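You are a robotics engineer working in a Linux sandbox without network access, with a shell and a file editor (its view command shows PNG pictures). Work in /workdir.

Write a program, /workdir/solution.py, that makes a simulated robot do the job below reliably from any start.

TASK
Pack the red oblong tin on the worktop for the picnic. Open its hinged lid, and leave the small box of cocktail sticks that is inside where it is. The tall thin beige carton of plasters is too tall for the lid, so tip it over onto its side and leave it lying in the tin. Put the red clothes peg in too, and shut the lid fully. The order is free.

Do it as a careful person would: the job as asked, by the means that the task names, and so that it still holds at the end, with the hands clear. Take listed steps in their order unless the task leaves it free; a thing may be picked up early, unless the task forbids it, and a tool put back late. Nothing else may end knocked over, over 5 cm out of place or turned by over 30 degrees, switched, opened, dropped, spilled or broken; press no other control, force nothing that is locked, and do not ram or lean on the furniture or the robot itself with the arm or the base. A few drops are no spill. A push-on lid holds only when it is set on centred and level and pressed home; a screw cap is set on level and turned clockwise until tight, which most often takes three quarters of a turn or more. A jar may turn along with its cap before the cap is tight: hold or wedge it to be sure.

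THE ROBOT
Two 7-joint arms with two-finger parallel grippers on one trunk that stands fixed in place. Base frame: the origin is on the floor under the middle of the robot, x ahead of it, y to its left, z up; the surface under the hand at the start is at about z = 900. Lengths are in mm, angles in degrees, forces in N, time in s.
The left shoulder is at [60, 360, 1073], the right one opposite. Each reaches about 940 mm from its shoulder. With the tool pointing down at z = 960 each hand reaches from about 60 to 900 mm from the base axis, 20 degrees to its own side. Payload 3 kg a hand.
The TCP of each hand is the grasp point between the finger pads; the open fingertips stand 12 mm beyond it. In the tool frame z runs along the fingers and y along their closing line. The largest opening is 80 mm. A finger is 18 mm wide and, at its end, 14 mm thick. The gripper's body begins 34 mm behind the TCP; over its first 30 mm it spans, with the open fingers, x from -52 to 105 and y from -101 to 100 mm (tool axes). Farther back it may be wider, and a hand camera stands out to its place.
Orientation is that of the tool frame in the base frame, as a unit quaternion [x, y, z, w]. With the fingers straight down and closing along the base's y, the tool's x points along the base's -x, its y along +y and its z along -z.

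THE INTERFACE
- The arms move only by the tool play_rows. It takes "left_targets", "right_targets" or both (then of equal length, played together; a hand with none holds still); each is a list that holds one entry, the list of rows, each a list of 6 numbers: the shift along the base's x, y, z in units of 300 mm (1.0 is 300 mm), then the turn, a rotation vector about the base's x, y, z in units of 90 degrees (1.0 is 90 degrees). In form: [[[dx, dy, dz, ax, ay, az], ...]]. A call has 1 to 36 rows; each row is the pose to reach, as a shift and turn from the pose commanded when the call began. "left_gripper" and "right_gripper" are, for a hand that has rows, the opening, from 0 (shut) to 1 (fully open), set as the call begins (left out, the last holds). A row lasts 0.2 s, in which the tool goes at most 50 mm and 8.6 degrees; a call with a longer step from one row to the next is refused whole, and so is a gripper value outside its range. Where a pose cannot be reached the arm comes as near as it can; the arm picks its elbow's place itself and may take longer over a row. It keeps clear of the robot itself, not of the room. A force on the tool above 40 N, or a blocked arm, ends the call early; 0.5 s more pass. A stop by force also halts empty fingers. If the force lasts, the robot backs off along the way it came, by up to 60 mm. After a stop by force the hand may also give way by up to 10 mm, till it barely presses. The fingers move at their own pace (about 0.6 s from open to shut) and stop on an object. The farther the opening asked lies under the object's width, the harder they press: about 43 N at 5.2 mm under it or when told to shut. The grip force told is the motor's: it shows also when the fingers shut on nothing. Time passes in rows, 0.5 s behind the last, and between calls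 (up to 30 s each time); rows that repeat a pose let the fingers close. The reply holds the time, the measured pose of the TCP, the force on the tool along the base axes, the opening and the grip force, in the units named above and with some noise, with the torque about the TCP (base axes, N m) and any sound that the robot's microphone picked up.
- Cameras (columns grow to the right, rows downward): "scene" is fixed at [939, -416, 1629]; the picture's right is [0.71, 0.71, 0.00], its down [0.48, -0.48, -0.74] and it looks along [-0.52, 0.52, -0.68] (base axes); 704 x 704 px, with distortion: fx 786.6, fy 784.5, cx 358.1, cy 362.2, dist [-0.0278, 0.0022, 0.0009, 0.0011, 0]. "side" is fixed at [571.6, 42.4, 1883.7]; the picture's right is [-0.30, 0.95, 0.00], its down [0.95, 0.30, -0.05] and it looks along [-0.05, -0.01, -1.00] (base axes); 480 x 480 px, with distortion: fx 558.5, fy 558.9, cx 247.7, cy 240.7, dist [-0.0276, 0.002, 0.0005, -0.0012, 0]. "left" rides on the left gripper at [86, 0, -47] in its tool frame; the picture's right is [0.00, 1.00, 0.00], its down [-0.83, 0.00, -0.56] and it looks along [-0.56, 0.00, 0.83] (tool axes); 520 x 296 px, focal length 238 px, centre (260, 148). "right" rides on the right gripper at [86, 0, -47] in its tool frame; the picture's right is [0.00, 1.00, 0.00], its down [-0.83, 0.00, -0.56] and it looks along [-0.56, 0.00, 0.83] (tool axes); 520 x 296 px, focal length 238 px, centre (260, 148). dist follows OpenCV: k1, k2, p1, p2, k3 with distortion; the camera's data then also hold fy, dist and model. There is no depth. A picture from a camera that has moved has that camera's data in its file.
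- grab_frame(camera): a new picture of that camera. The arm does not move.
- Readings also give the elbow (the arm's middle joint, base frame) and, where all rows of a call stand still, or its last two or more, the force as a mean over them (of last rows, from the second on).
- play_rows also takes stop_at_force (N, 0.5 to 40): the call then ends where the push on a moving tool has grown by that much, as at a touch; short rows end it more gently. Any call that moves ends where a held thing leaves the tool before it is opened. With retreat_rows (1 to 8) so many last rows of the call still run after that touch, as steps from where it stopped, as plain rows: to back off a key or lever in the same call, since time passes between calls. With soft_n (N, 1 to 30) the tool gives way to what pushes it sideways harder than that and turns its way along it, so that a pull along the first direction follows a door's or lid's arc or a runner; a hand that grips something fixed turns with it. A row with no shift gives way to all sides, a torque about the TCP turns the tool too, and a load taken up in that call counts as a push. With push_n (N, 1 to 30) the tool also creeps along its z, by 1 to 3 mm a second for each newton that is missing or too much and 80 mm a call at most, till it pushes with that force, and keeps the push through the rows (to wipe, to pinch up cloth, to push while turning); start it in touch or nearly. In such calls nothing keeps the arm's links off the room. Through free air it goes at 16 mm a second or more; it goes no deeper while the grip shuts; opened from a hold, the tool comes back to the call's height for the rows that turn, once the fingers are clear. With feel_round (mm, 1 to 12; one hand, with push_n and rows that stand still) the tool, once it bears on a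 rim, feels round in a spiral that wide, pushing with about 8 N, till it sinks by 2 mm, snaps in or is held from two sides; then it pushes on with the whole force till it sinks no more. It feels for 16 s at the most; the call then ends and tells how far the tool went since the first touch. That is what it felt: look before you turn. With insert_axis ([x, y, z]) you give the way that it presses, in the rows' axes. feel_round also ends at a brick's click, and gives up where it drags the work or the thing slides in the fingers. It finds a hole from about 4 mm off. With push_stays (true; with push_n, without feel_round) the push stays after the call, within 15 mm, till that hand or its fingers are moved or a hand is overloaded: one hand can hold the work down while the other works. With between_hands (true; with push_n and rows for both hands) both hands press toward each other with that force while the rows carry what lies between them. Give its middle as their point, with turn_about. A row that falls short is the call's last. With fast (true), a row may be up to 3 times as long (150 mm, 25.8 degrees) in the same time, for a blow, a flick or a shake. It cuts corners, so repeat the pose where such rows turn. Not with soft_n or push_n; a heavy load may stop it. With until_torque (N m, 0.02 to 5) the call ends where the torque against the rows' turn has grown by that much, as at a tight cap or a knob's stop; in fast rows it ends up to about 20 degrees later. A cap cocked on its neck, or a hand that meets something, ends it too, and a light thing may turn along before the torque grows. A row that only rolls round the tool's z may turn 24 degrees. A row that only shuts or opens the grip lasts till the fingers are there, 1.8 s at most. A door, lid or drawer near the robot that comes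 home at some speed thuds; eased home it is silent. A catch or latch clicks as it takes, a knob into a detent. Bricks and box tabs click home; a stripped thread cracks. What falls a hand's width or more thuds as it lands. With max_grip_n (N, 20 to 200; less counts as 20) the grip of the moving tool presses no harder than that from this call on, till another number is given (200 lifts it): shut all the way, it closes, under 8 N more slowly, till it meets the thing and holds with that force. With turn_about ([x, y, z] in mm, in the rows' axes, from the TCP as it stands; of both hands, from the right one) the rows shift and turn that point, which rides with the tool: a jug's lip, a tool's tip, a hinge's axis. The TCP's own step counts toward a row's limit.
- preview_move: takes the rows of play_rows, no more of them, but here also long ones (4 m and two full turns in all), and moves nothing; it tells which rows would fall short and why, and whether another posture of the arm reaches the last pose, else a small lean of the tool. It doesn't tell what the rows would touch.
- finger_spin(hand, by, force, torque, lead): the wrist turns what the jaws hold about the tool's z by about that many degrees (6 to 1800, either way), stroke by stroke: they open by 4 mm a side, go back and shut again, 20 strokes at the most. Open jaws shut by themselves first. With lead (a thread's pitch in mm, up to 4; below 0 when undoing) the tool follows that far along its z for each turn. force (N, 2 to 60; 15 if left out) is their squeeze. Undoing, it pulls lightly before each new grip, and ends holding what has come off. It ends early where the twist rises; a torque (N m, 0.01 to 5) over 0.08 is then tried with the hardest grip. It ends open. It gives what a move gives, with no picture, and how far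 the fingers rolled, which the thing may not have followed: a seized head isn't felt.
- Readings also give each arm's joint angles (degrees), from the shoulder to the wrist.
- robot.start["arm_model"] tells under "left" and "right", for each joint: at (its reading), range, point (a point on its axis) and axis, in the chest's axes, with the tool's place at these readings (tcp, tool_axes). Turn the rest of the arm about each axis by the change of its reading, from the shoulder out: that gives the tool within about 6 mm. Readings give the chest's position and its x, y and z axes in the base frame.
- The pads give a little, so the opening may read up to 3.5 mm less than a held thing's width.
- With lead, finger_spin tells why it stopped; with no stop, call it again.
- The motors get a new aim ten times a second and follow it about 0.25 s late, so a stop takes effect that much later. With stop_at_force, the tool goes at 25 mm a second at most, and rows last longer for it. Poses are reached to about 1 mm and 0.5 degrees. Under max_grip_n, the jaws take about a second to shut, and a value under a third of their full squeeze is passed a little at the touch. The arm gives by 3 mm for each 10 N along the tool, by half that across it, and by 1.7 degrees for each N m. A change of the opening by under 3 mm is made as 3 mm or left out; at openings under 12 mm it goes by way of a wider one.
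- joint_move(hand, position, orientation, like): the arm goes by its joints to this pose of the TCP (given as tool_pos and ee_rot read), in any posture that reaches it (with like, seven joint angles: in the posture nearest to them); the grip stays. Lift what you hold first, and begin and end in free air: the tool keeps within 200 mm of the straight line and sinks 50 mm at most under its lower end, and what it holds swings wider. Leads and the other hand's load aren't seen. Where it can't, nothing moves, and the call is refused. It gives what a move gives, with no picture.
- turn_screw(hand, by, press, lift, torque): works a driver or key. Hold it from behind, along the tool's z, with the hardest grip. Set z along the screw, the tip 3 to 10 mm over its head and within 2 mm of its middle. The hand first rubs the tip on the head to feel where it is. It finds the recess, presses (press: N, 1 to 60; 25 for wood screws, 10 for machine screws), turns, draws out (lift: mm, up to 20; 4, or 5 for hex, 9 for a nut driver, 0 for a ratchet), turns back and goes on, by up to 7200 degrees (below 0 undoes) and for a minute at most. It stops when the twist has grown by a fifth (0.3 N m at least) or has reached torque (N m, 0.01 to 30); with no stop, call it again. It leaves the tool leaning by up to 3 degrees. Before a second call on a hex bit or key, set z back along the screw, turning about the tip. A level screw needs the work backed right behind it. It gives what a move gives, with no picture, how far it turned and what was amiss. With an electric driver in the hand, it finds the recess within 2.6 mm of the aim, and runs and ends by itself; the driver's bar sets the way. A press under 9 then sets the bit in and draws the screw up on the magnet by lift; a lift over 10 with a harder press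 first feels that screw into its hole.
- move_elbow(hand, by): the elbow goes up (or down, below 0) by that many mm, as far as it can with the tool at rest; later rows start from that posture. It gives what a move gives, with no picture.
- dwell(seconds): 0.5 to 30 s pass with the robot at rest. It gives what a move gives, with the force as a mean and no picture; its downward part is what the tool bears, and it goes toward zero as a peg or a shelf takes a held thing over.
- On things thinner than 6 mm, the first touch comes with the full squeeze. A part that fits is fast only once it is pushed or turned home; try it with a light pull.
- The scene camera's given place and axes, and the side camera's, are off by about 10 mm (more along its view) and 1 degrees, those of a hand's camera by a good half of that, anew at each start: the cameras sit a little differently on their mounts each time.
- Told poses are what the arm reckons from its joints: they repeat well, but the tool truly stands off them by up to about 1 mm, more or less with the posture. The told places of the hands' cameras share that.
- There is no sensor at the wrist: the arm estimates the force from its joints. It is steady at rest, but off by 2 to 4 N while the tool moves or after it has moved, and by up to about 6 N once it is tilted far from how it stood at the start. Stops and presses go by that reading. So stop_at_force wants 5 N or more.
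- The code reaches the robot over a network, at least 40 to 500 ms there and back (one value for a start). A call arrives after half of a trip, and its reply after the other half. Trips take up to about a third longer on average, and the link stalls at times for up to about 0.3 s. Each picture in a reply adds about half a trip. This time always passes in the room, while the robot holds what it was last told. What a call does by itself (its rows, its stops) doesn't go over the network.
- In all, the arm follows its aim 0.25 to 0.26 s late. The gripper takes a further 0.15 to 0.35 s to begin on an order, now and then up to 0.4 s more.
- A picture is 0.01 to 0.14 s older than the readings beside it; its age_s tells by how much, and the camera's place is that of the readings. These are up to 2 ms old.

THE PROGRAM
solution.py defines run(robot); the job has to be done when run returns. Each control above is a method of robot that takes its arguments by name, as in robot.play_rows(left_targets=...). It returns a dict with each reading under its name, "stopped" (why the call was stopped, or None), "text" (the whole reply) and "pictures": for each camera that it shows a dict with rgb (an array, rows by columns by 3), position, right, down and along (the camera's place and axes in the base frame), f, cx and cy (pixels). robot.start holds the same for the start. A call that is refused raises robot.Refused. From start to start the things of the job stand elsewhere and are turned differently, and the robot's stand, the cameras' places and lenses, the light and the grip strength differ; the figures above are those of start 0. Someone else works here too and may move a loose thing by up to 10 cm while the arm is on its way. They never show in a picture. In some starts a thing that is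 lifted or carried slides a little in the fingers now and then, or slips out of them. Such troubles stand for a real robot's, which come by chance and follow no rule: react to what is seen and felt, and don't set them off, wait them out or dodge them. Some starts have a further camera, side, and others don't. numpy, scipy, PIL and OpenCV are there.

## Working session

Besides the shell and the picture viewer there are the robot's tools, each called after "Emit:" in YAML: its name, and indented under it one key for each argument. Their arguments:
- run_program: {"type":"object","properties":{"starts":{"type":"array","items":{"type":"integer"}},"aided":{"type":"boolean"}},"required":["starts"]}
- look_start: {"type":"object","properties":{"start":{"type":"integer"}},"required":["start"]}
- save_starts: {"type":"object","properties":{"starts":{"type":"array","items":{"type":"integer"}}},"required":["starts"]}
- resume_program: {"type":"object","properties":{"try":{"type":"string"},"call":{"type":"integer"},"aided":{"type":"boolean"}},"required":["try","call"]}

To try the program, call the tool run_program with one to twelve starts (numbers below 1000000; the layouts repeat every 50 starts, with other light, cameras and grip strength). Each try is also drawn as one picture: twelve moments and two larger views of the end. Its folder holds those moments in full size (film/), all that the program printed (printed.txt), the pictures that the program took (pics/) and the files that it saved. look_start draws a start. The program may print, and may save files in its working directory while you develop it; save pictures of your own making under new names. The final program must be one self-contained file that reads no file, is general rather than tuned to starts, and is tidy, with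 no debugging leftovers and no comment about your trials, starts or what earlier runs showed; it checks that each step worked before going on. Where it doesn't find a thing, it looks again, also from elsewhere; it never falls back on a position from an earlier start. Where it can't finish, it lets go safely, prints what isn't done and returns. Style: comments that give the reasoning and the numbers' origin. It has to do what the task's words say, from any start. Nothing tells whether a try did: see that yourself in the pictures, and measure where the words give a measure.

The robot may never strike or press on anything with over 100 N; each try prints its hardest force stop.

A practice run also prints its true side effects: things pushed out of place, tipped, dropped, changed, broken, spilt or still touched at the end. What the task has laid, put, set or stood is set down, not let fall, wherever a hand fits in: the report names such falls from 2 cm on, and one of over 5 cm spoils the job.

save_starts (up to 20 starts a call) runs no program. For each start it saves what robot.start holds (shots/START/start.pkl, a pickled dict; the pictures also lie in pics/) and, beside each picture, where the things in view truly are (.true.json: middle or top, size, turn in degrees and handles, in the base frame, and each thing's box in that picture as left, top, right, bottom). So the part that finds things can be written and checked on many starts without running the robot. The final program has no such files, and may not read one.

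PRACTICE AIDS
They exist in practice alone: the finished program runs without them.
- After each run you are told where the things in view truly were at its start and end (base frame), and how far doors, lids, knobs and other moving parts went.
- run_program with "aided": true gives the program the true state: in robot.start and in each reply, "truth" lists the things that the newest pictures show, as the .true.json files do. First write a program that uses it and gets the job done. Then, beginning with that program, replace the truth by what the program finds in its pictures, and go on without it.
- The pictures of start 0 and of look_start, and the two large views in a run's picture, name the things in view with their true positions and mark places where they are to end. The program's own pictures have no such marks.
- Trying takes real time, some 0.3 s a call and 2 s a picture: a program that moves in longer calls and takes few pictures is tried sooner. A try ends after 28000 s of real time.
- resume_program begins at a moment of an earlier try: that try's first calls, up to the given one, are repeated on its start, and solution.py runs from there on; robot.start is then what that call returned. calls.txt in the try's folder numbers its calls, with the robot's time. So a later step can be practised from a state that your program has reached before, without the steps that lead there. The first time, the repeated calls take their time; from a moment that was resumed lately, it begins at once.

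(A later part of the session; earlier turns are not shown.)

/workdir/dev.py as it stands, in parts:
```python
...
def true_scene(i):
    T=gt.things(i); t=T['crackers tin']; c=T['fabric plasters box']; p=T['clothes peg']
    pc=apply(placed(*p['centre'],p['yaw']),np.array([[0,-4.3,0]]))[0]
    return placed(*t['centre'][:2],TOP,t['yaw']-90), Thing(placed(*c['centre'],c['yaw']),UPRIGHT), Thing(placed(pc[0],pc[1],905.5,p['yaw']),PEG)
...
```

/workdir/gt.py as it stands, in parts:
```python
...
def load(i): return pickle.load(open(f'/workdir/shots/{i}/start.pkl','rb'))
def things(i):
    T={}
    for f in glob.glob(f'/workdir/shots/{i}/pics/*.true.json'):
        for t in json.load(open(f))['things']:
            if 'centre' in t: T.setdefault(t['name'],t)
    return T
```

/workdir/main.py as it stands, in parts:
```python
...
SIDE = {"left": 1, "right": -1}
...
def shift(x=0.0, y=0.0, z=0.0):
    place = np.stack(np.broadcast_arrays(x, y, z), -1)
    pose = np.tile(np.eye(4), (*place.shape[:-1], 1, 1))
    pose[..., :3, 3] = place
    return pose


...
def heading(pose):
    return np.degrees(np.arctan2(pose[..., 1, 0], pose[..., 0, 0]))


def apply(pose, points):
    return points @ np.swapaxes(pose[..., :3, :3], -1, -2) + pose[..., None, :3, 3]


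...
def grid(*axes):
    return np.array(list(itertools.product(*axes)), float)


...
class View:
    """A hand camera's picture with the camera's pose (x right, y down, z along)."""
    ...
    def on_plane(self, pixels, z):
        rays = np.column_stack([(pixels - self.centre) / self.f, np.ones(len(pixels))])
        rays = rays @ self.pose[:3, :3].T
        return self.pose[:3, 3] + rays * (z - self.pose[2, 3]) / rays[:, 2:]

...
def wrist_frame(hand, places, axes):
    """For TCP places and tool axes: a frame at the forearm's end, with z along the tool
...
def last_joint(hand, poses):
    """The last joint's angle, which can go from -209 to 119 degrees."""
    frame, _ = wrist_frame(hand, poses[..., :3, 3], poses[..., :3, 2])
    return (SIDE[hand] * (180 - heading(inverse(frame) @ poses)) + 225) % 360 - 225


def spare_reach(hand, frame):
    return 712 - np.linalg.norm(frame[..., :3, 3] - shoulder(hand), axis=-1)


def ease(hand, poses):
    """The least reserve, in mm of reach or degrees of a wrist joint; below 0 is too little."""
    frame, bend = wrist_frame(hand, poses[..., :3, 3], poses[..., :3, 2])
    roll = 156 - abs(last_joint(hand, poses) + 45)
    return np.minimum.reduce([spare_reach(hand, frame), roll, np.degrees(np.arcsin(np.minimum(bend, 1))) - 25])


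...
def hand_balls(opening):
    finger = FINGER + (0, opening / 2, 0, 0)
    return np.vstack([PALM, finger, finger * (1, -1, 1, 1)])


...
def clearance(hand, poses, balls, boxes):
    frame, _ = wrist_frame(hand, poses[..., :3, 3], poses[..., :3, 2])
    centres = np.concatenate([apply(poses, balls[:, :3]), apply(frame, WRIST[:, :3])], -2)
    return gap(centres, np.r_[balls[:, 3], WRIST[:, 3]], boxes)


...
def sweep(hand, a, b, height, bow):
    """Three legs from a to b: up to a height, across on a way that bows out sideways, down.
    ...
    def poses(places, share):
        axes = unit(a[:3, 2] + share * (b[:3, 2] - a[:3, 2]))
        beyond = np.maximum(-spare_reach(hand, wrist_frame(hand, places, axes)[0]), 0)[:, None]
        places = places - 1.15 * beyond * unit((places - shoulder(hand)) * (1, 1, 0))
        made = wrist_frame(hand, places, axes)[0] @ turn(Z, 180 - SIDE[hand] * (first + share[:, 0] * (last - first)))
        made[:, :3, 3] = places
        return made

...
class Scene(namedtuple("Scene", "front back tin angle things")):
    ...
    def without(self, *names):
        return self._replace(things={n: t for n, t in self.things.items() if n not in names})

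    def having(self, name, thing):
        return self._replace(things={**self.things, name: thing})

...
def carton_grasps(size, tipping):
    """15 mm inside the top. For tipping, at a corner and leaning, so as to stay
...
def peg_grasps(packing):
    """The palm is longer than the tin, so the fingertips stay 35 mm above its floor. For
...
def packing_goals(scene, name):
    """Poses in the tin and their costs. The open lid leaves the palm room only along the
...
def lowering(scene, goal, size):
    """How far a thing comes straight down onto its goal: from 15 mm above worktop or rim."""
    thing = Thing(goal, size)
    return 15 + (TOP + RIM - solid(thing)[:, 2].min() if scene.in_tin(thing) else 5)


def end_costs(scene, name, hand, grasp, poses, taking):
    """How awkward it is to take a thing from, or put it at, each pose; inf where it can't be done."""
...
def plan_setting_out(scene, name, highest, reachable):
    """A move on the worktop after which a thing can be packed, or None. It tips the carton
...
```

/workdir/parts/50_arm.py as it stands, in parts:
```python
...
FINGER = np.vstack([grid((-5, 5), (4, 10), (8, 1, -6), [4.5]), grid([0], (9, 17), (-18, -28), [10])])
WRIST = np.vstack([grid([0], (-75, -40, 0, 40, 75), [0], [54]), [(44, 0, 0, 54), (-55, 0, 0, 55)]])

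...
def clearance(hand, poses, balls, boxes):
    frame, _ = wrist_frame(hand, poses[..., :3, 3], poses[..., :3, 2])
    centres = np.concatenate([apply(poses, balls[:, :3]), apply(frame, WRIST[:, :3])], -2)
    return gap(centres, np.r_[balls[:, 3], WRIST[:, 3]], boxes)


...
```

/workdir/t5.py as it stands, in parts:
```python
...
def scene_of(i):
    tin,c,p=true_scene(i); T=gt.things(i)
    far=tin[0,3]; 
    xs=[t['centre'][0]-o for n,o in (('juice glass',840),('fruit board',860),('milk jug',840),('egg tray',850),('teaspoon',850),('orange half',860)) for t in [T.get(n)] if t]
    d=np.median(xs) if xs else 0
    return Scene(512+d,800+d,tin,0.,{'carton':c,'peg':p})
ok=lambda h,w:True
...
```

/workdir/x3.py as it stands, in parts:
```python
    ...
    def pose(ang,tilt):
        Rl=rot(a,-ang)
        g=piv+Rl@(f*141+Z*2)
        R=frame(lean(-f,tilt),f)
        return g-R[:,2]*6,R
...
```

```bash
cd /workdir && python3 - <<'E'
s=open('parts/50_arm.py').read()
s=s.replace("WRIST = np.vstack([grid([0], (-75, -40, 0, 40, 75), [0], [54]), [(44, 0, 0, 54), (-55, 0, 0, 55)]])",
"WRIST = np.array([(44, 0, 0, 49), (0, -12, 0, 48), (0, 20, 0, 50), (0, 55, 0, 52), (0, 86, 0, 47), (-50, 70, -22, 48)])")
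s=s.replace("""    centres = np.concatenate([apply(poses, balls[:, :3]), apply(frame, WRIST[:, :3])], -2)
""","""    wrist = WRIST[:, :3] * (1, SIDE[hand], 1)       # its motor stands out toward the other arm
    centres = np.concatenate([apply(poses, balls[:, :3]), apply(frame, wrist)], -2)
""")
open('parts/50_arm.py','w').write(s)
E
cat > t4.py <<'E'
from dev import *
out={}
for i in range(40):
    s=gt.load(i); v=View('left',s['pictures']['side'],80)
    # front edge from the overhead camera: rough, for offline planning only
    T=gt.things(i); tin,c,p=true_scene(i)
    names={n:t['centre'][:2] for n,t in T.items() if not any(k in n for k in('tin','peg','plaster'))}
    print(i,tin[:2,3],c.pose[:2,3],p.pose[:2,3].round(),dict(list(names.items())[:2]))
E
python3 t4.py | cut -c1-150
```

```text
0 [595. -84.] [614. 203.] [ 571. -250.] {'egg': [824.0, -348.0], 'juice glass': [840.0, -220.0]}
1 [703.  23.] [697. 380.] [ 741. -248.] {}
2 [626. -14.] [649. 372.] [ 616. -169.] {}
3 [ 698. -178.] [741. 234.] [ 782. -331.] {'egg': [874.0, -348.0]}
4 [ 566. -116.] [634. 457.] [ 652. -279.] {'egg': [824.0, -350.0]}
5 [590.  23.] [711. 309.] [ 603. -164.] {}
6 [707. 175.] [670. 381.] [ 708. -149.] {}
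7 [656. -20.] [694. 260.] [ 776. -190.] {}
8 [628.  70.] [675. 474.] [ 732. -306.] {}
9 [ 562. -197.] [687. 196.] [ 579. -426.] {}
10 [682. -53.] [573. 234.] [ 546. -157.] {}
11 [597.  67.] [728. 255.] [ 603. -117.] {'egg': [824.0, -298.0], 'juice glass': [840.0, -170.0]}
12 [576.  58.] [677. 399.] [ 584. -119.] {}
13 [ 593. -261.] [595. 370.] [ 634. -466.] {}
14 [627.  34.] [741. 413.] [ 699. -218.] {}
15 [ 614. -118.] [546. 379.] [ 737. -405.] {'egg': [824.0, -298.0], 'juice glass': [840.0, -170.0]}
16 [682. -39.] [704. 130.] [ 697. -213.] {}
17 [660. -53.] [639. 269.] [ 580. -195.] {}
18 [659.  58.] [685. 352.] [ 555. -128.] {}
19 [670. -54.] [711. 216.] [ 676. -342.] {}
20 [663.  69.] [586. 464.] [ 672. -461.] {'milk jug': [840.0, 252.0]}
21 [577.  46.] [553. 234.] [ 555. -460.] {'milk jug': [840.0, 202.0], 'yellow mug': [826.0, 408.0]}
22 [653. -20.] [628. 132.] [ 757. -442.] {}
23 [673. 104.] [529. 367.] [ 720. -253.] {}
24 [703.  33.] [660. 451.] [ 713. -415.] {}
25 [651.  38.] [720. 216.] [ 578. -259.] {}
26 [566.   9.] [734. 234.] [ 660. -362.] {}
27 [639. 128.] [575. 425.] [ 649. -325.] {}
28 [605.  62.] [624. 307.] [ 629. -178.] {'egg': [824.0, -248.0]}
29 [621.  44.] [527. 229.] [ 575. -114.] {}
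30 [668. -67.] [636. 353.] [555. -74.] {}
31 [ 565. -141.] [649. 349.] [ 602. -445.] {}
32 [629. -94.] [695. 168.] [ 735. -302.] {'egg': [824.0, -298.0], 'juice glass': [840.0, -170.0]}
33 [603. -65.] [719. 383.] [ 605. -262.] {'milk jug': [840.0, 202.0]}
34 [676. -96.] [545. 326.] [ 639. -471.] {}
35 [620. -89.] [526. 268.] [ 662. -247.] {}
36 [661.  74.] [566. 222.] [ 688. -461.] {}
37 [ 594. -114.] [695. 148.] [ 723. -308.] {}
38 [689.  12.] [581. 183.] [ 777. -166.] {}
39 [ 637. -119.] [642. 415.] [ 734. -254.] {}
```

```bash
cd /workdir && cat > t4.py <<'E'
from dev import *
out={}
for i in range(40):
    s=gt.load(i); xs=[]
    for cam in('side','scene'):
        v=View('left',s['pictures'][cam],80); r,g,b=np.moveaxis(v.rgb+5,2,0)
        m=(r/g>1.55)&(g/b>2.2)&(r>110); lab,n=ndimage.label(ndimage.binary_opening(m,iterations=3))
        for k in range(1,n+1):
            P=v.on_plane(np.argwhere(lab==k)[:,::-1],935)
            if 35<np.ptp(P[:,0])<90 and 35<np.ptp(P[:,1])<90 and 820<P[:,0].mean()<950 and abs(P[:,1].mean())<150: xs.append(P[:,0].mean())
    out[i]=None if not xs else (50 if np.median(xs)>885 else 0); print(i,np.round(xs),end='; ')
pickle.dump(out,open('my/d.pkl','wb')); print(out)
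E
python3 t4.py | tail -c 420
```

```text
. 861.]; 34 [849. 849. 837. 836.]; 35 [861. 861.]; 36 [841. 841.]; 37 [851. 850. 844.]; 38 [900. 899. 902. 903.]; 39 [865. 867. 860. 861.]; {0: 0, 1: 0, 2: 0, 3: 50, 4: 0, 5: 0, 6: 50, 7: 50, 8: 0, 9: 0, 10: 0, 11: 0, 12: 0, 13: 0, 14: 50, 15: 0, 16: 50, 17: 50, 18: 0, 19: 50, 20: 0, 21: 0, 22: 0, 23: 0, 24: 50, 25: 0, 26: 0, 27: 0, 28: 0, 29: 0, 30: 0, 31: 0, 32: 0, 33: 0, 34: 0, 35: 0, 36: 0, 37: 0, 38: 50, 39: 0}
```

```bash
cd /workdir && python3 - <<'E'
s=open('t5.py').read()
i=s.index("    far=tin"); j=s.index("    return Scene")
s=s[:i]+"    d=pickle.load(open('my/d.pkl','rb'))[i]\n"+s[j:]
open('t5.py','w').write(s)
E
cat > plan_all.sh <<'E'
export OMP_NUM_THREADS=1; python3 -c "import dev"; (timeout 550 python3 t5.py $(seq 0 2 39) > my/p0.txt 2>&1 & sleep 2; timeout 550 python3 t5.py $(seq 1 2 39) > my/p1.txt 2>&1; wait); sort -n my/p0.txt my/p1.txt > my/p.txt
E
bash plan_all.sh; grep "FAIL\|NONE\|rror" my/p.txt
```

```text
0 tin(595 -84 52) | set carton l c0 (632 80) lean45 z1025 | set peg r c5 (632 -280) lean20 z961 | lid left 0 180 | c l c0 l0 z1050 | p r c31 l5 z1086 | c l c0 l0 z1050 | p NONE 2s
3 tin(698 -178 67) | SET carton FAILS | SET peg FAILS | lid right 0 0 | c NONE | p NONE | c NONE | p NONE 0s
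6 tin(707 175 -84) | set carton l c5 (682 -240) lean30 z1100 | SET peg FAILS | lid left -10 0 | c l c19 l20 z1075 | p NONE | c NONE | p NONE 9s
8 tin(628 70 -146) | set carton l c0 (632 280) lean45 z1025 | SET peg FAILS | lid left 0 0 | c l c0 l0 z1050 | p NONE | c l c0 l0 z1075 | p NONE 3s
10 tin(682 -53 15) | set carton l c5 (632 120) lean60 z1015 | SET peg FAILS | lid right -10 0 | c NONE | p NONE | c l c0 l0 z1075 | p NONE 2s
15 tin(614 -118 -85) | set carton r c5 (632 -280) lean60 z1075 | SET peg FAILS | lid right -10 180 | c r c0 l0 z1050 | p NONE | c r c0 l0 z1050 | p NONE 9s
16 tin(682 -39 -122) | set carton r c0 (682 -320) lean45 z1100 | SET peg FAILS | lid right 20 180 | c r c0 l0 z1050 | p NONE | c r c0 l0 z1050 | p NONE 13s
20 tin(663 69 -18) | set carton l c5 (632 240) lean30 z1015 | lid left -10 0 | c l c5 l10 z1100 | p NONE | c l c14 l10 z1075 | p r c31 l5 z1042 2s
22 tin(653 -20 -122) | set carton l c5 (587 160) lean30 z1075 | SET peg FAILS | lid left 0 0 | c l c14 l10 z1175 | p NONE | c l c14 l10 z1100 | p NONE 4s
23 tin(673 104 -55) | set carton l c0 (632 -80) lean45 z1100 | SET peg FAILS | lid left -10 0 | c r c0 l0 z1050 | p NONE | c NONE | p NONE 3s
25 tin(651 38 127) | SET carton FAILS | set peg r c5 (677 -200) lean20 z936 | lid right 20 0 | c NONE | p r c31 l0 z1086 | c NONE | p r c31 l0 z1111 15s
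26 tin(566 9 -180) | SET carton FAILS | set peg r c5 (632 -200) lean20 z936 | lid right 0 0 | c NONE | p r c31 l0 z1042 | c NONE | p r c31 l0 z1111 11s
30 tin(668 -67 -11) | set carton l c0 (677 120) lean45 z1025 | SET peg FAILS | lid right -10 0 | c l c4 l0 z1075 | p NONE | c l c10 l10 z1050 | p NONE 2s
36 tin(661 74 -2) | set carton l c5 (632 240) lean30 z1015 | SET peg FAILS | lid left 0 0 | c l c4 l0 z1050 | p NONE | c l c10 l10 z1050 | p NONE 2s
39 tin(637 -119 82) | set carton l c5 (632 40) lean30 z1025 | SET peg FAILS | lid right 0 0 | c l c10 l20 z1050 | p NONE | c l c0 l0 z1050 | p NONE 2s
```

```bash
cd /workdir && cat > t6.py <<'E'
from t5 import *
NAMES=['table','handles','jug','tall','lid','tab','back','right','front','left']
def why(sc,name,grasps,poses,taking):
    boxes=sc.without(name).boxes(); nm=NAMES+[n for n in sc.things if n!=name]; out=[]
    for hand in SIDE:
        best=(-999,)
        for g in grasps:
            tools=(poses@(g.reach if taking else g.hold))[:,None]
            rises=shift(z=np.linspace(0,lowering(sc,poses[0],sc.things[name].size),4))
            ways=np.concatenate([rises@tools,tools@shift(z=np.linspace(0,-70,4)[1:])],1)
            e=ease(hand,ways).min(1); balls=hand_balls(g.opening if taking else g.width+PLAY)
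            for i in np.flatnonzero(e>-25):
                c=np.array([clearance(hand,ways[i],balls,[b]).min() for b in boxes[1:]]); sc_=min(e[i],c.min()-2)
                if sc_>best[0]:
                    F,b=wrist_frame(hand,ways[i,:,:3,3],ways[i,:,:3,2])
                    best=(sc_,'reach%.0f j7 %.0f'%(spare_reach(hand,F).min(),last_joint(hand,ways[i,0])),nm[1+c.argmin()],round(c.min()),'lean%.0f'%np.degrees(np.arccos(min(1,-ways[i,0,2,2]))))
        out.append('%s %.0f %s'%(hand[0],best[0],' '.join(map(str,best[1:]))))
    return ' | '.join(out)
for i in map(int,sys.argv[1:]):
    sc=scene_of(i); print(i,'tin',sc.tin[:2,3],round(heading(sc.tin)),'back',sc.back)
    c=sc.things['carton']; p=sc.things['peg']
    o=why(sc,'carton',carton_grasps(UPRIGHT,True),c.pose[None],True)
    if all(float(x.split()[1])<=0 for x in o.split('|')): print('  take carton',c.pose[:2,3],o)
    o=why(sc,'peg',peg_grasps(False),p.pose[None],True)
    if all(float(x.split()[1])<=0 for x in o.split('|')): print('  take peg',p.pose[:2,3],round(heading(p.pose)),o)
    for sd in (1,-1):
        s2=sc._replace(angle=OPEN,things={'sticks':Thing(sc.tin@shift(0,64*sd,16.5),STICKS)})
        for n,t,G in (('carton',Thing(c.pose,ON_SIDE),carton_grasps(ON_SIDE,False)),('peg',p,peg_grasps(True))):
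            s3=s2.having(n,t); o=why(s3,n,G,packing_goals(s3,n)[0],False)
            if all(float(x.split()[1])<=0 for x in o.split('|')): print('  put',n,sd,o)
E
python3 t6.py 0 3 6 8 10 15 16 20 22 23 25 26 30 36 39
```

```text
0 tin [595. -84.] 52 back 800
3 tin [ 698. -178.] 67 back 850
  take carton [741. 234.] l -1 reach162 j7 4 handles 86 lean60 | r -13 reach-13 j7 -90 handles 86 lean60
  take peg [ 781.87 -330.81] -106 l -999  | r -7 reach67 j7 18 handles -5 lean0
  put carton 1 l -999  | r -1 reach33 j7 -46 handles 1 lean10
  put peg -1 l -999  | r -16 reach92 j7 127 right 4 lean0
6 tin [707. 175.] -84 back 850
  put peg 1 l 0 reach83 j7 111 handles 2 lean0 | r -14 reach-14 j7 -71 left 3 lean28
  put carton -1 l 0 reach68 j7 111 handles 4 lean0 | r -999 
8 tin [628.  70.] -146 back 800
  take peg [ 732.3  -306.15] 88 l -999  | r -1 reach190 j7 13 handles 14 lean20
10 tin [682. -53.] 15 back 800
  put carton 1 l -6 reach13 j7 -129 tab -4 lean0 | r -0 reach6 j7 7 handles 2 lean10
  put peg 1 l -3 reach37 j7 -135 handles -1 lean5 | r -3 reach57 j7 -167 handles -1 lean5
  put peg -1 l -7 reach8 j7 -133 handles -5 lean5 | r -7 reach66 j7 -171 handles -5 lean5
15 tin [ 614. -118.] -85 back 800
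  take peg [ 737.25 -404.82] 49 l -999  | r -0 reach179 j7 -49 handles 2 lean20
16 tin [682. -39.] -122 back 850
20 tin [663.  69.] -18 back 800
22 tin [653. -20.] -122 back 800
  take peg [ 756.9  -442.18] 115 l -999  | r -16 reach158 j7 14 handles -14 lean20
23 tin [673. 104.] -55 back 800
  put peg 1 l -8 reach4 j7 -207 handles -5 lean22 | r -3 reach-3 j7 -93 left 0 lean11
  put carton -1 l -10 reach11 j7 -209 handles -5 lean20 | r -24 reach-24 j7 -94 front -16 lean20
25 tin [651.  38.] 127 back 800
26 tin [566.   9.] -180 back 800
30 tin [668. -67.] -11 back 800
  put peg 1 l -2 reach25 j7 -159 tab 0 lean5 | r -3 reach72 j7 -144 tab -1 lean5
36 tin [661.  74.] -2 back 800
  put peg 1 l -2 reach101 j7 -160 tab 0 lean5 | r -2 reach4 j7 -142 tab 0 lean5
39 tin [ 637. -119.] 82 back 800
  take peg [ 733.61 -253.65] -52 l -999  | r -16 reach110 j7 37 handles -14 lean0
```

```bash
cd /workdir && cat > t4.py <<'E'
from t6 import *
sc=scene_of(26); c=sc.things['carton']; print(heading(c.pose))
for h in SIDE:
  for g in carton_grasps(UPRIGHT,True):
    k=end_costs(sc,'carton',h,g,c.pose[None],True)[0]
    if k<np.inf: print(h,g.reach[:3,2],g.reach[:3,0],k, last_joint(h,c.pose@g.reach), ease(h,c.pose@g.reach))
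old=M.route; n=[0]
def rt(hand,a,b,balls,boxes,heights,over_x=-np.inf):
    r=old(hand,a,b,balls,boxes,heights,over_x)
    if r is None and n[0]<3:
        n[0]+=1; print(hand,a[:3,3],b[:3,3],a[:3,2],b[:3,2],last_joint(hand,a),last_joint(hand,b))
        for h in heights[::3]:
            L=sweep(hand,a,b,h,0); print('  ',h,[(round(ease(hand,l).min()),round(clearance(hand,l,balls,boxes).min(),1)) for l in L],L[1][:,0,3].min())
    return r
M.route=rt
plan_setting_out(sc,'carton',1230,ok)
E
python3 t4.py
```

```text
81.0
left [ 0.5  -0.   -0.87] [ 0.87 -0.    0.5 ] 11.87867321781372 -64.82169264060201 45.173469640105566
```

```bash
cd /workdir && ls && wc -l parts/*.py && cat parts/10_base.py parts/20_things.py parts/30_view.py
```

```text
dev.py
gt.py
main.py
mont.py
my
parts
pics
plan_all.sh
runs
shots
solution.py
start0
summ.py
t1.py
t2.py
t3.py
t4.py
t5.py
t6.py
tile.py
x1.py
x2.py
x3.py
x4.py
x_lib.py
   74 parts/10_base.py
   34 parts/20_things.py
  162 parts/30_view.py
   74 parts/40_find.py
  139 parts/50_arm.py
  240 parts/60_plan.py
  723 total
"""Pack the picnic tin: carton of plasters on its side, clothes peg, lid shut."""
import itertools
from collections import namedtuple

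import cv2
import numpy as np
from scipy import ndimage
from scipy.optimize import least_squares
from scipy.spatial.transform import Rotation

X, Y, Z = np.eye(3)
TOP = 900.0                     # the worktop's height, from the task
SIDE = {"left": 1, "right": -1}


class GiveUp(Exception):
    """A step can't be done; the message says which."""


# ---------------------------------------------------------------- geometry
# A pose is a 4 x 4 matrix in mm. These functions also take and give stacks.

inverse = np.linalg.inv


def shift(x=0.0, y=0.0, z=0.0):
    place = np.stack(np.broadcast_arrays(x, y, z), -1)
    pose = np.tile(np.eye(4), (*place.shape[:-1], 1, 1))
    pose[..., :3, 3] = place
    return pose


def turn(axis, degrees):
    shape = np.shape(degrees)
    pose = shift(np.zeros(shape))
    rotation = Rotation.from_rotvec(np.outer(np.radians(degrees), axis))
    pose[..., :3, :3] = rotation.as_matrix().reshape(*shape, 3, 3)
    return pose


def placed(x, y, z, yaw):
    return shift(x, y, z) @ turn(Z, yaw)


def heading(pose):
    return np.degrees(np.arctan2(pose[..., 1, 0], pose[..., 0, 0]))


def apply(pose, points):
    return points @ np.swapaxes(pose[..., :3, :3], -1, -2) + pose[..., None, :3, 3]


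def unit(v):
    return v / np.maximum(np.linalg.norm(v, axis=-1, keepdims=True), 1e-9)


def grid(*axes):
    return np.array(list(itertools.product(*axes)), float)


def cuboid(size):
    return grid(*[(-s / 2, s / 2) for s in size])


def prism(quarter, low, high):
    """Corners of an upright prism, from a quarter of its symmetric outline."""
    return np.array([(x * i, y * j, z) for x, y in quarter for i, j, z in grid((-1, 1), (-1, 1), (low, high))])


def mismatch(a, b, points):
    """How far the points lie apart at most between two poses."""
    return np.linalg.norm(apply(a, points) - apply(b, points), axis=-1).max(-1)


# ------------------------------------------------------------ the things
# Sizes are measured on the things; where they stand is always found afresh.

# The tin's frame lies on the worktop under its middle, with x toward the tab.
TIN_OUTLINE = [(65, 45), (64, 63), (59.5, 80.5), (41.5, 89), (20, 90)]
RIM, LID_TOP, FLOOR = 80.0, 88.5, 4.0
BODY, LID = prism(TIN_OUTLINE, 0, RIM), prism(TIN_OUTLINE, RIM, LID_TOP)
HINGE = shift(-65.5, 0, 82)
TAB = (12, 28, 4)
OPEN = 104.0                    # the hinge's stop is at 105 degrees

# A loose thing's frame lies at its middle, with z up and y along the line on
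# which the fingers shut. The carton's size thus tells how it stands.
UPRIGHT, ON_SIDE, FLAT = (70, 25, 110), (110, 25, 70), (110, 70, 25)
STICKS = (75, 40, 25)
PEG = (72, 17, 11)              # x runs from the jaws to the spread handles
PEG_SHAPE = np.array([(x, y * j, z) for x, y in ((-36, 3.2), (-15, 6.2), (36, 8.5))
                      for j, z in grid((-1, 1), (-5.5, 5.5))])

Thing = namedtuple("Thing", "pose size")


def lid_pose(tin, angle):
    return tin @ HINGE @ turn(-Y, angle) @ inverse(HINGE)


def shape_of(size):
    return PEG_SHAPE if size == PEG else cuboid(size)


def solid(thing):
    return apply(thing.pose, shape_of(thing.size))


# ------------------------------------------------------------------ seeing

CAMERA = shift(86, 0, -47)      # in the tool frame; from the task, as are its axes
CAMERA[:3, :3] = unit(np.array([(0, 1, 0), (-0.83, 0, -0.56), (-0.56, 0, 0.83)])).T

CELL = 2.0                      # a map of the worktop's plane within the arms' reach
MAP = grid(np.arange(400, 960, CELL), np.arange(-660, 660, CELL), [TOP]).reshape(-1, 660, 3)


def blur(image, sigma):
    return cv2.GaussianBlur(image, (0, 0), sigma)


def lookup(image, pixels):
    """The image's values at these pixel places, NaN outside it."""
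    places = np.float32(np.clip(pixels, -9, 9999)).reshape(len(pixels), -1, 2)
    values = cv2.remap(image, places, None, cv2.INTER_LINEAR, borderValue=(np.nan,) * 4)
    return values.reshape(pixels.shape[:-1] + image.shape[2:])


class View:
    """A hand camera's picture with the camera's pose (x right, y down, z along)."""

    def __init__(self, hand, picture, opening):
        self.hand, self.opening = hand, opening
        self.rgb = np.asarray(picture["rgb"], np.float32)
        self.f = picture["f"]
        self.centre = np.array([picture["cx"], picture["cy"]]) - 0.5
        self.told = shift(*picture["position"])
        self.told[:3, :3] = np.transpose([picture[k] for k in ("right", "down", "along")])
        self.pose = self.told
        self.tool = self.told @ inverse(CAMERA)

    def project(self, points):
        local = (points - self.pose[:3, 3]) @ self.pose[:3, :3]
        return self.f * local[..., :2] / np.maximum(local[..., 2:], 1.0) + self.centre

    def lay_flat(self, image, frame, size):
        """The image on a frame's x-y plane, in cells round its origin: x across, y down."""
        local = inverse(self.pose) @ frame @ shift(*(1 - np.array(size)) * CELL / 2)
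        lens = np.array([[self.f, 0, self.centre[0]], [0, self.f, self.centre[1]], [0, 0, 1]])
        return cv2.warpPerspective(image, lens @ local[:3, [0, 1, 3]] * (CELL, CELL, 1), size,
                                   flags=cv2.INTER_LINEAR | cv2.WARP_INVERSE_MAP, borderValue=(np.nan,) * 4)

    def on_plane(self, pixels, z):
        rays = np.column_stack([(pixels - self.centre) / self.f, np.ones(len(pixels))])
        rays = rays @ self.pose[:3, :3].T
        return self.pose[:3, 3] + rays * (z - self.pose[2, 3]) / rays[:, 2:]

    def hidden(self, solids):
        """The pixels that the fingers or these convex solids take up, with a margin."""
        gap = self.opening / 2
        finger = np.vstack([grid((-9, 9), (gap, gap + 14), [12]), grid((-11, 11), (gap, gap + 28), [-34])])
        mask = np.zeros(self.rgb.shape[:2], np.uint8)
        for points in [apply(self.tool, finger), apply(self.tool, finger * (1, -1, 1)), *solids]:
            pixels = np.clip(self.project(points), -9999, 9999).round().astype(np.int32)
            cv2.fillConvexPoly(mask, cv2.convexHull(pixels), 1)
        return cv2.dilate(mask, np.ones((5, 5))) > 0

    def grain(self):
        """The worktop's speckle on the map, free of shading."""
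        grey = np.log(self.rgb.mean(2) + 10)
        return lookup(np.clip(blur(grey, 0.7) - blur(grey, 2.5), -0.1, 0.1), self.project(MAP))


# What sets each thing off from its surroundings, as layers of a picture that
# step by about 1 at its edge. Ratios and logarithms take out the light's strength.

def red_layers(view):
    """Oranges, wood and warm shadows lack blue as well as green; red paint lacks both alike."""
    r, g, b = np.moveaxis(view.rgb, 2, 0)
    return np.clip((r - 2 * g + b) / (r + g + b + 20) / 0.2, 0, 1.5)[..., None]


def tin_layers(view):
    """From above, the open tin shows only a thin red rim round its dark inside."""
    return np.dstack([red_layers(view), 0.7 * np.log(view.rgb[..., 1] + 20)])


def green_layers(view):
    r, g, b = np.moveaxis(view.rgb, 2, 0)
    return np.clip((g - r + 0.2 * (g - b)) / (r + g + b + 20) / 0.1, -0.5, 1.5)[..., None]


def card_layers(view):
    """The card is only some 6 % pinker than the worktop, so brightness has to help.

    Nothing on the carton is strongly coloured: what is must make no edges of its own."""
    r, g, b = np.moveaxis(np.log(view.rgb + 10), 2, 0)
    redder, yellower = (c - np.median(c) for c in (r - g, g - b))
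    pink = redder - 0.45 * yellower
    foreign = (abs(blur(pink, 1.5) - 0.06) > 0.14) | (abs(blur(yellower, 1.5)) > 0.3)
    return np.dstack([np.where(foreign, np.nan, g / 0.35), np.where(foreign, 0, pink / 0.06)])


def match_grain(a, b, search, half=12):
    """Pairs of map places at which two pictures show the same patch of grain."""
    rim = half + search
    whole = ndimage.minimum_filter(np.isfinite(a + b), 2 * half + 1)
    a, b = np.nan_to_num(a), np.nan_to_num(b)
    pairs = []
    for i, j in itertools.product(*[range(rim, n - rim, 14) for n in a.shape]):
        if not whole[i, j]:
            continue
        score = cv2.matchTemplate(b[i - rim:i + rim + 1, j - rim:j + rim + 1],
                                  a[i - half:i + half + 1, j - half:j + half + 1], cv2.TM_CCOEFF_NORMED)
        _, best, _, (c, r) = cv2.minMaxLoc(score)
        if best > 0.5 and 0 < r < 2 * search and 0 < c < 2 * search:
            peak = [k - search + (lo - hi) / (2 * (lo + hi - 2 * best) - 1e-9)      # a parabola's top
                    for k, (lo, hi) in ((r, score[[r - 1, r + 1], c]), (c, score[r, [c - 1, c + 1]]))]
            pairs.append([MAP[i, j], MAP[i, j] + CELL * np.array([*peak, 0])])
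    return np.array(pairs).reshape(-1, 2, 3)


def calibrate(views):
    """Each hand camera's true pose relative to its told one.

    The mounts are off by some 6 mm and 0.6 degrees, but the hands' own poses are
    good to 1 mm. So the right mounts are those with which all pictures put each
    patch of the worktop's grain at one place."""
    def mount(params):
        found = {}
        for hand, p in zip(SIDE, params.reshape(2, 6)):
            found[hand] = shift(*6 * p[:3])
            found[hand][:3, :3] = Rotation.from_rotvec(0.6 * p[3:], degrees=True).as_matrix()
        for view in views:
            view.pose = view.told @ found[view.hand]
        return found

    def misfit(params):
        mount(params)
        apart = [(a.on_plane(pa, TOP) - b.on_plane(pb, TOP))[:, :2].ravel() for a, b, pa, pb in matches]
        return np.concatenate(apart + [0.3 * params])

    params = np.zeros(12)
    for search, outlier_mm in ((14, 3.0), (3, 0.7)):
        matches = []
        for (a, grain_a), (b, grain_b) in itertools.combinations([(v, v.grain()) for v in views], 2):
            pairs = match_grain(grain_a, grain_b, search)
            matches.append((a, b, a.project(pairs[:, 0]), b.project(pairs[:, 1])))
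        params = least_squares(misfit, params, loss="cauchy", f_scale=outlier_mm).x
    return mount(params)


def free_strip(views):
    """The x of the worktop's front edge and of the row of crockery at its back.

    Only on bare worktop does the grain agree from picture to picture."""
    agree = np.zeros(MAP.shape[:2])
    for a, b in itertools.combinations([v.grain() for v in views], 2):
        both = np.isfinite(a + b)
        a, b = np.where(both, a, 0), np.where(both, b, 0)
        agree = np.maximum(agree, blur(a * b, 4) / np.sqrt(blur(a * a, 4) * blur(b * b, 4) + 1e-9))
    bare = agree[:, abs(MAP[0, :, 1]) < 520] > 0.6
    front = np.argmax(bare.mean(1) > 0.5) + 2       # the window blurs each border by 4 mm or so
    depths = np.cumprod(bare[front + 5:], 0).sum(0) * CELL + 10
    # Shorter runs end at the things of the job, longer ones pass between the crockery.
    if np.mean(depths > 200) < 0.25:
        raise GiveUp("the worktop wasn't made out")
    return MAP[front, 0, 0], MAP[front, 0, 0] + np.percentile(depths[depths > 200], 25)
```

```bash
cd /workdir && cat parts/40_find.py parts/50_arm.py
```

```text
def search_tops(views, layers, size, top, area, hidden, count):
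    """Likely places (x, y, yaw) of a box in an area: where its top's four edges show.

    Each picture is laid flat at that height. Averaging the steps along an edge
    before taking their size cancels the worktop's speckle."""
    low, high = np.array(area, float)
    images = [np.where(v.hidden(hidden)[..., None], np.nan, np.atleast_3d(blur(layers(v), 1.0))) for v in views]
    halves = [round(s / CELL / 2) for s in size[:2]]
    found = []
    for yaw in np.arange(0, 180, 7.5):
        frame = placed(*(low + high) / 2, top, yaw)
        cells = tuple(int(n) for n in (abs(frame[:2, :2]) @ (high - low) + size[0]) / CELL + 6)
        steps, seen = np.zeros((2, *cells[::-1]), np.float32), 1.0
        for view, image in zip(views, images):
            flat = view.lay_flat(image, frame, cells)
            seen += np.isfinite(view.lay_flat(view.rgb[..., 0], frame, cells))
            for axis, window in enumerate([(2 * halves[0] - 1, 1), (1, 2 * halves[1] - 1)]):
                step = cv2.patchNaNs(cv2.Sobel(flat, -1, axis, 1 - axis, ksize=1), 0)
                step = np.atleast_3d(cv2.blur(step, window))
                steps[axis] += np.tanh(np.sqrt(np.einsum("ijk,ijk->ij", step, step)))
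        # The root favours four fair edges over one strong line.
        score = sum(np.roll(np.sqrt(steps[axis] / seen), way * halves[1 - axis], axis) for axis in (0, 1) for way in (-1, 1))
        peaks = np.argwhere((score == cv2.dilate(score, np.ones((9, 9)))) & (score > 0))
        places = apply(frame, np.pad((peaks[:, ::-1] - (np.array(cells) - 1) / 2) * CELL, ((0, 0), (0, 1))))[:, :2]
        found += [(score[i, j], *p, yaw) for (i, j), p in zip(peaks, places) if all(low < p) and all(p < high)]
    best = []
    for _, x, y, yaw in sorted(found, reverse=True):
        if all(np.hypot(x - u, y - v) > 8 or abs((yaw - w + 90) % 180 - 90) > 15 for u, v, w in best):
            best.append((x, y, yaw))
            if len(best) == count:
                break
    return best


def fit(views, layers, model, start, scales, hidden=(), first_step=2.0):
    """The parameters near start with which a model's outline lies on edges in the views.

    model gives a list of convex solids for stacks of parameters; scales is the change
    of each that moves the outline by about 1 mm. Also gives how well the part in view
    fits (0 to 1) and how many whole outlines that part comes to."""
    best = np.array(start, float)
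    around = grid(*[range(-2, 3)] * len(best)) * scales
    centre = len(around) // 2
    along = np.linspace(0.06, 0.94, 16)[:, None]
    prepared = [(view, layers(view), np.float32(view.hidden(hidden))) for view in views]
    for step in first_step / 2 ** np.arange(4):
        trials = best + step * around
        solids = model(*trials.T)
        score, seen, outlines = np.zeros(len(trials)), 1e-6, 0.0
        for (view, image, mask), points in itertools.product(prepared, solids):
            depth = ((points[centre] - view.pose[:3, 3]) @ view.pose[:3, 2]).mean()
            hull = cv2.convexHull(np.float32(view.project(points[centre])), returnPoints=False)[:, 0]
            ends = view.project(points[:, hull])[:, :, None]
            edges = np.roll(ends, 1, 1) - ends
            places = ends + along * edges
            visible = lookup(mask, places[centre]) < 0.5
            if depth < 30 or not visible.any():
                continue
            reach = np.clip(step * view.f / depth, 1.3, 8)
            soft = blur(image, 0.5 * reach)
            across = reach * unit(edges[..., ::-1] * (1, -1))
            steps = np.nan_to_num(lookup(soft, places + across) - lookup(soft, places - across))
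            steps = steps.reshape(*places.shape[:3], -1) * visible[..., None]
            mean = steps.sum(2) / np.maximum(visible.sum(1), 1)[:, None]
            lengths = np.linalg.norm(edges[centre, :, 0], axis=1)
            weights = lengths * visible.mean(1)
            # A single layer is high on the thing, so there the step's sign counts.
            score += np.tanh(mean[..., 0] if image.shape[2] == 1 else np.linalg.norm(mean, axis=2)) @ weights
            seen += weights.sum()
            outlines += weights.sum() / lengths.sum() / len(solids)
        best = trials[np.argmax(score)] if score.any() else best
    return best, score.max() / seen, outlines


# ------------------------------------------------------------------ the arm
# From the robot's arm model: the tool's axis passes the forearm's end at 88 mm,
# 207 mm behind the TCP; upper arm and forearm are 327 and 393 mm long.

def shoulder(hand):
    return np.array([60, 360 * SIDE[hand], 1073])


def wrist_frame(hand, places, axes):
    """For TCP places and tool axes: a frame at the forearm's end, with z along the tool
    and x toward it, and the sine of the wrist's bend. The elbow is taken to be up."""
    knuckle = places - 207 * axes
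    out = knuckle - shoulder(hand)
    span = np.clip(np.linalg.norm(out, axis=-1, keepdims=True) - 75, 200, 719)
    dip = np.arccos((span ** 2 + 393 ** 2 - 327 ** 2) / (2 * span * 393)) + np.radians(12)
    out = unit(out)
    forearm = np.cos(dip) * out - np.sin(dip) * unit(Z - out[..., 2:] * out)
    across = np.cross(axes, forearm)
    toward = unit(np.cross(across, axes))
    frame = shift(*np.moveaxis(knuckle - 88 * toward, -1, 0))
    frame[..., :3, :3] = np.stack([toward, unit(across), axes], -1)
    return frame, np.linalg.norm(across, axis=-1)


def last_joint(hand, poses):
    """The last joint's angle, which can go from -209 to 119 degrees."""
    frame, _ = wrist_frame(hand, poses[..., :3, 3], poses[..., :3, 2])
    return (SIDE[hand] * (180 - heading(inverse(frame) @ poses)) + 225) % 360 - 225


def spare_reach(hand, frame):
    return 712 - np.linalg.norm(frame[..., :3, 3] - shoulder(hand), axis=-1)


def ease(hand, poses):
    """The least reserve, in mm of reach or degrees of a wrist joint; below 0 is too little."""
    frame, bend = wrist_frame(hand, poses[..., :3, 3], poses[..., :3, 2])
    roll = 156 - abs(last_joint(hand, poses) + 45)
    return np.minimum.reduce([spare_reach(hand, frame), roll, np.degrees(np.arcsin(np.minimum(bend, 1))) - 25])


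def leaning(lean, flip=0):
    """A tool that points down, its body leaning toward +x; unflipped, the camera is on -x."""
    return turn(Y, np.add(lean, 180)) @ turn(Z, flip)


# The hand and wrist as balls (x, y, z, radius), after the task's figures and the pictures.
PALM = np.vstack([grid((-14, 0, 14), np.linspace(-89, 89, 17), [-45], [12]),
                  grid([0], np.linspace(-72, 72, 7), (-66, -92), [31]),
                  grid([-36], (-6, 6), (-52, -68, -84), [17]),          # the black box
                  [(93, 0, -58, 22), (70, 0, -80, 10), (50, 0, -95, 10)],       # camera and stalk
                  grid([0], [0], (-130, -165, -205, -245), [47]),
                  grid([0], (-62, 62), [-130], [32])])
FINGER = np.vstack([grid((-5, 5), (4, 10), (8, 1, -6), [4.5]), grid([0], (9, 17), (-18, -28), [10])])
WRIST = np.array([(44, 0, 0, 49), (0, -12, 0, 48), (0, 20, 0, 50), (0, 55, 0, 52), (0, 86, 0, 47), (-50, 70, -22, 48)])


def hand_balls(opening):
    finger = FINGER + (0, opening / 2, 0, 0)
    return np.vstack([PALM, finger, finger * (1, -1, 1, 1)])


def thing_balls(thing):
    """Balls of 5 mm that fill a thing's box, close enough for no wall to pass between."""
    points = grid(*[np.linspace(5 - s / 2, s / 2 - 5, int(s / 15) + 2) for s in thing.size])
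    return np.pad(apply(thing.pose, points), ((0, 0), (0, 1)), constant_values=5)


def gap(centres, radii, boxes):
    """The least distance from a set of balls to the boxes, for each of a stack of sets."""
    least = np.inf
    for pose, size in boxes:
        out = abs((centres - pose[:3, 3]) @ pose[:3, :3]) - np.divide(size, 2)
        outside = np.maximum(out, 0)
        distance = np.sqrt(np.einsum("...i,...i", outside, outside)) + np.minimum(out.max(-1), 0)
        least = np.minimum(least, (distance - radii).min(-1))
    return least


def clearance(hand, poses, balls, boxes):
    frame, _ = wrist_frame(hand, poses[..., :3, 3], poses[..., :3, 2])
    wrist = WRIST[:, :3] * (1, SIDE[hand], 1)       # its motor stands out toward the other arm
    centres = np.concatenate([apply(poses, balls[:, :3]), apply(frame, wrist)], -2)
    return gap(centres, np.r_[balls[:, 3], WRIST[:, 3]], boxes)


def line(a, b, mm=20.0, degrees=4.0):
    """Poses on the straight way from a (left out) to b."""
    move = b[:3, 3] - a[:3, 3]
    spin = Rotation.from_matrix(b[:3, :3] @ a[:3, :3].T).as_rotvec(degrees=True)
    count = int(max(np.linalg.norm(move) / mm, np.linalg.norm(spin) / degrees)) + 1
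    share = np.arange(1, count + 1)[:, None] / count
    poses = shift(*(a[:3, 3] + share * move).T)
    poses[:, :3, :3] = Rotation.from_rotvec(share * spin, degrees=True).as_matrix() @ a[:3, :3]
    return poses


def sweep(hand, a, b, height, bow):
    """Three legs from a to b: up to a height, across on a way that bows out sideways, down.

    The last joint turns evenly on the way across, so it never meets its stops, and
    places out of reach are drawn in toward the shoulder."""
    def poses(places, share):
        axes = unit(a[:3, 2] + share * (b[:3, 2] - a[:3, 2]))
        beyond = np.maximum(-spare_reach(hand, wrist_frame(hand, places, axes)[0]), 0)[:, None]
        places = places - 1.15 * beyond * unit((places - shoulder(hand)) * (1, 1, 0))
        made = wrist_frame(hand, places, axes)[0] @ turn(Z, 180 - SIDE[hand] * (first + share[:, 0] * (last - first)))
        made[:, :3, 3] = places
        return made

    def shares(count):
        return np.linspace(0, 1, int(count) + 2)[:, None]

    first, last = last_joint(hand, a), last_joint(hand, b)
    start, end = a[:3, 3], b[:3, 3]
    up, over = (np.maximum(p, (-np.inf, -np.inf, height)) for p in (start, end))
    tilt = np.degrees(np.arccos(np.clip(a[:3, 2] @ b[:3, 2], -1, 1)))
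    rise, fall = shares((up - start)[2] / 20), shares((over - end)[2] / 20)
    run = shares(max(np.hypot(np.linalg.norm(over - up), 2.5 * bow) / 20, np.hypot(last - first, tilt) / 4))
    aside = bow * np.sin(np.pi * run) * unit(np.cross(Z, over - up))
    return (poses(start + rise * (up - start), 0 * rise), poses(up + run * (over - up) + aside, run),
            poses(over + fall * (end - over), 0 * fall + 1))


def route(hand, a, b, balls, boxes, heights, over_x=-np.inf):
    """The lowest and straightest clear sweep from a to b that stays beyond over_x, or None.

    Across, it keeps 12 mm from everything; up and down may be as tight as the ends are."""
    tight = np.minimum(clearance(hand, np.array([a, b]), balls, boxes) - 1, 1.5)
    over_x = min(over_x, a[0, 3] - 5, b[0, 3] - 5)
    for height, bow in sorted(grid(heights, (0, 70, -70, 140, -140)), key=lambda c: c[0] + 0.5 * abs(c[1])):
        legs = sweep(hand, a, b, height, bow)
        if legs[1][:, 0, 3].min() >= over_x and all(
                ease(hand, legs[i][1:]).min() > -6 and clearance(hand, legs[i], balls, boxes).min() > need
                for i, need in ((1, 12), (0, tight[0]), (2, tight[1]))):
            return legs
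    return None
```

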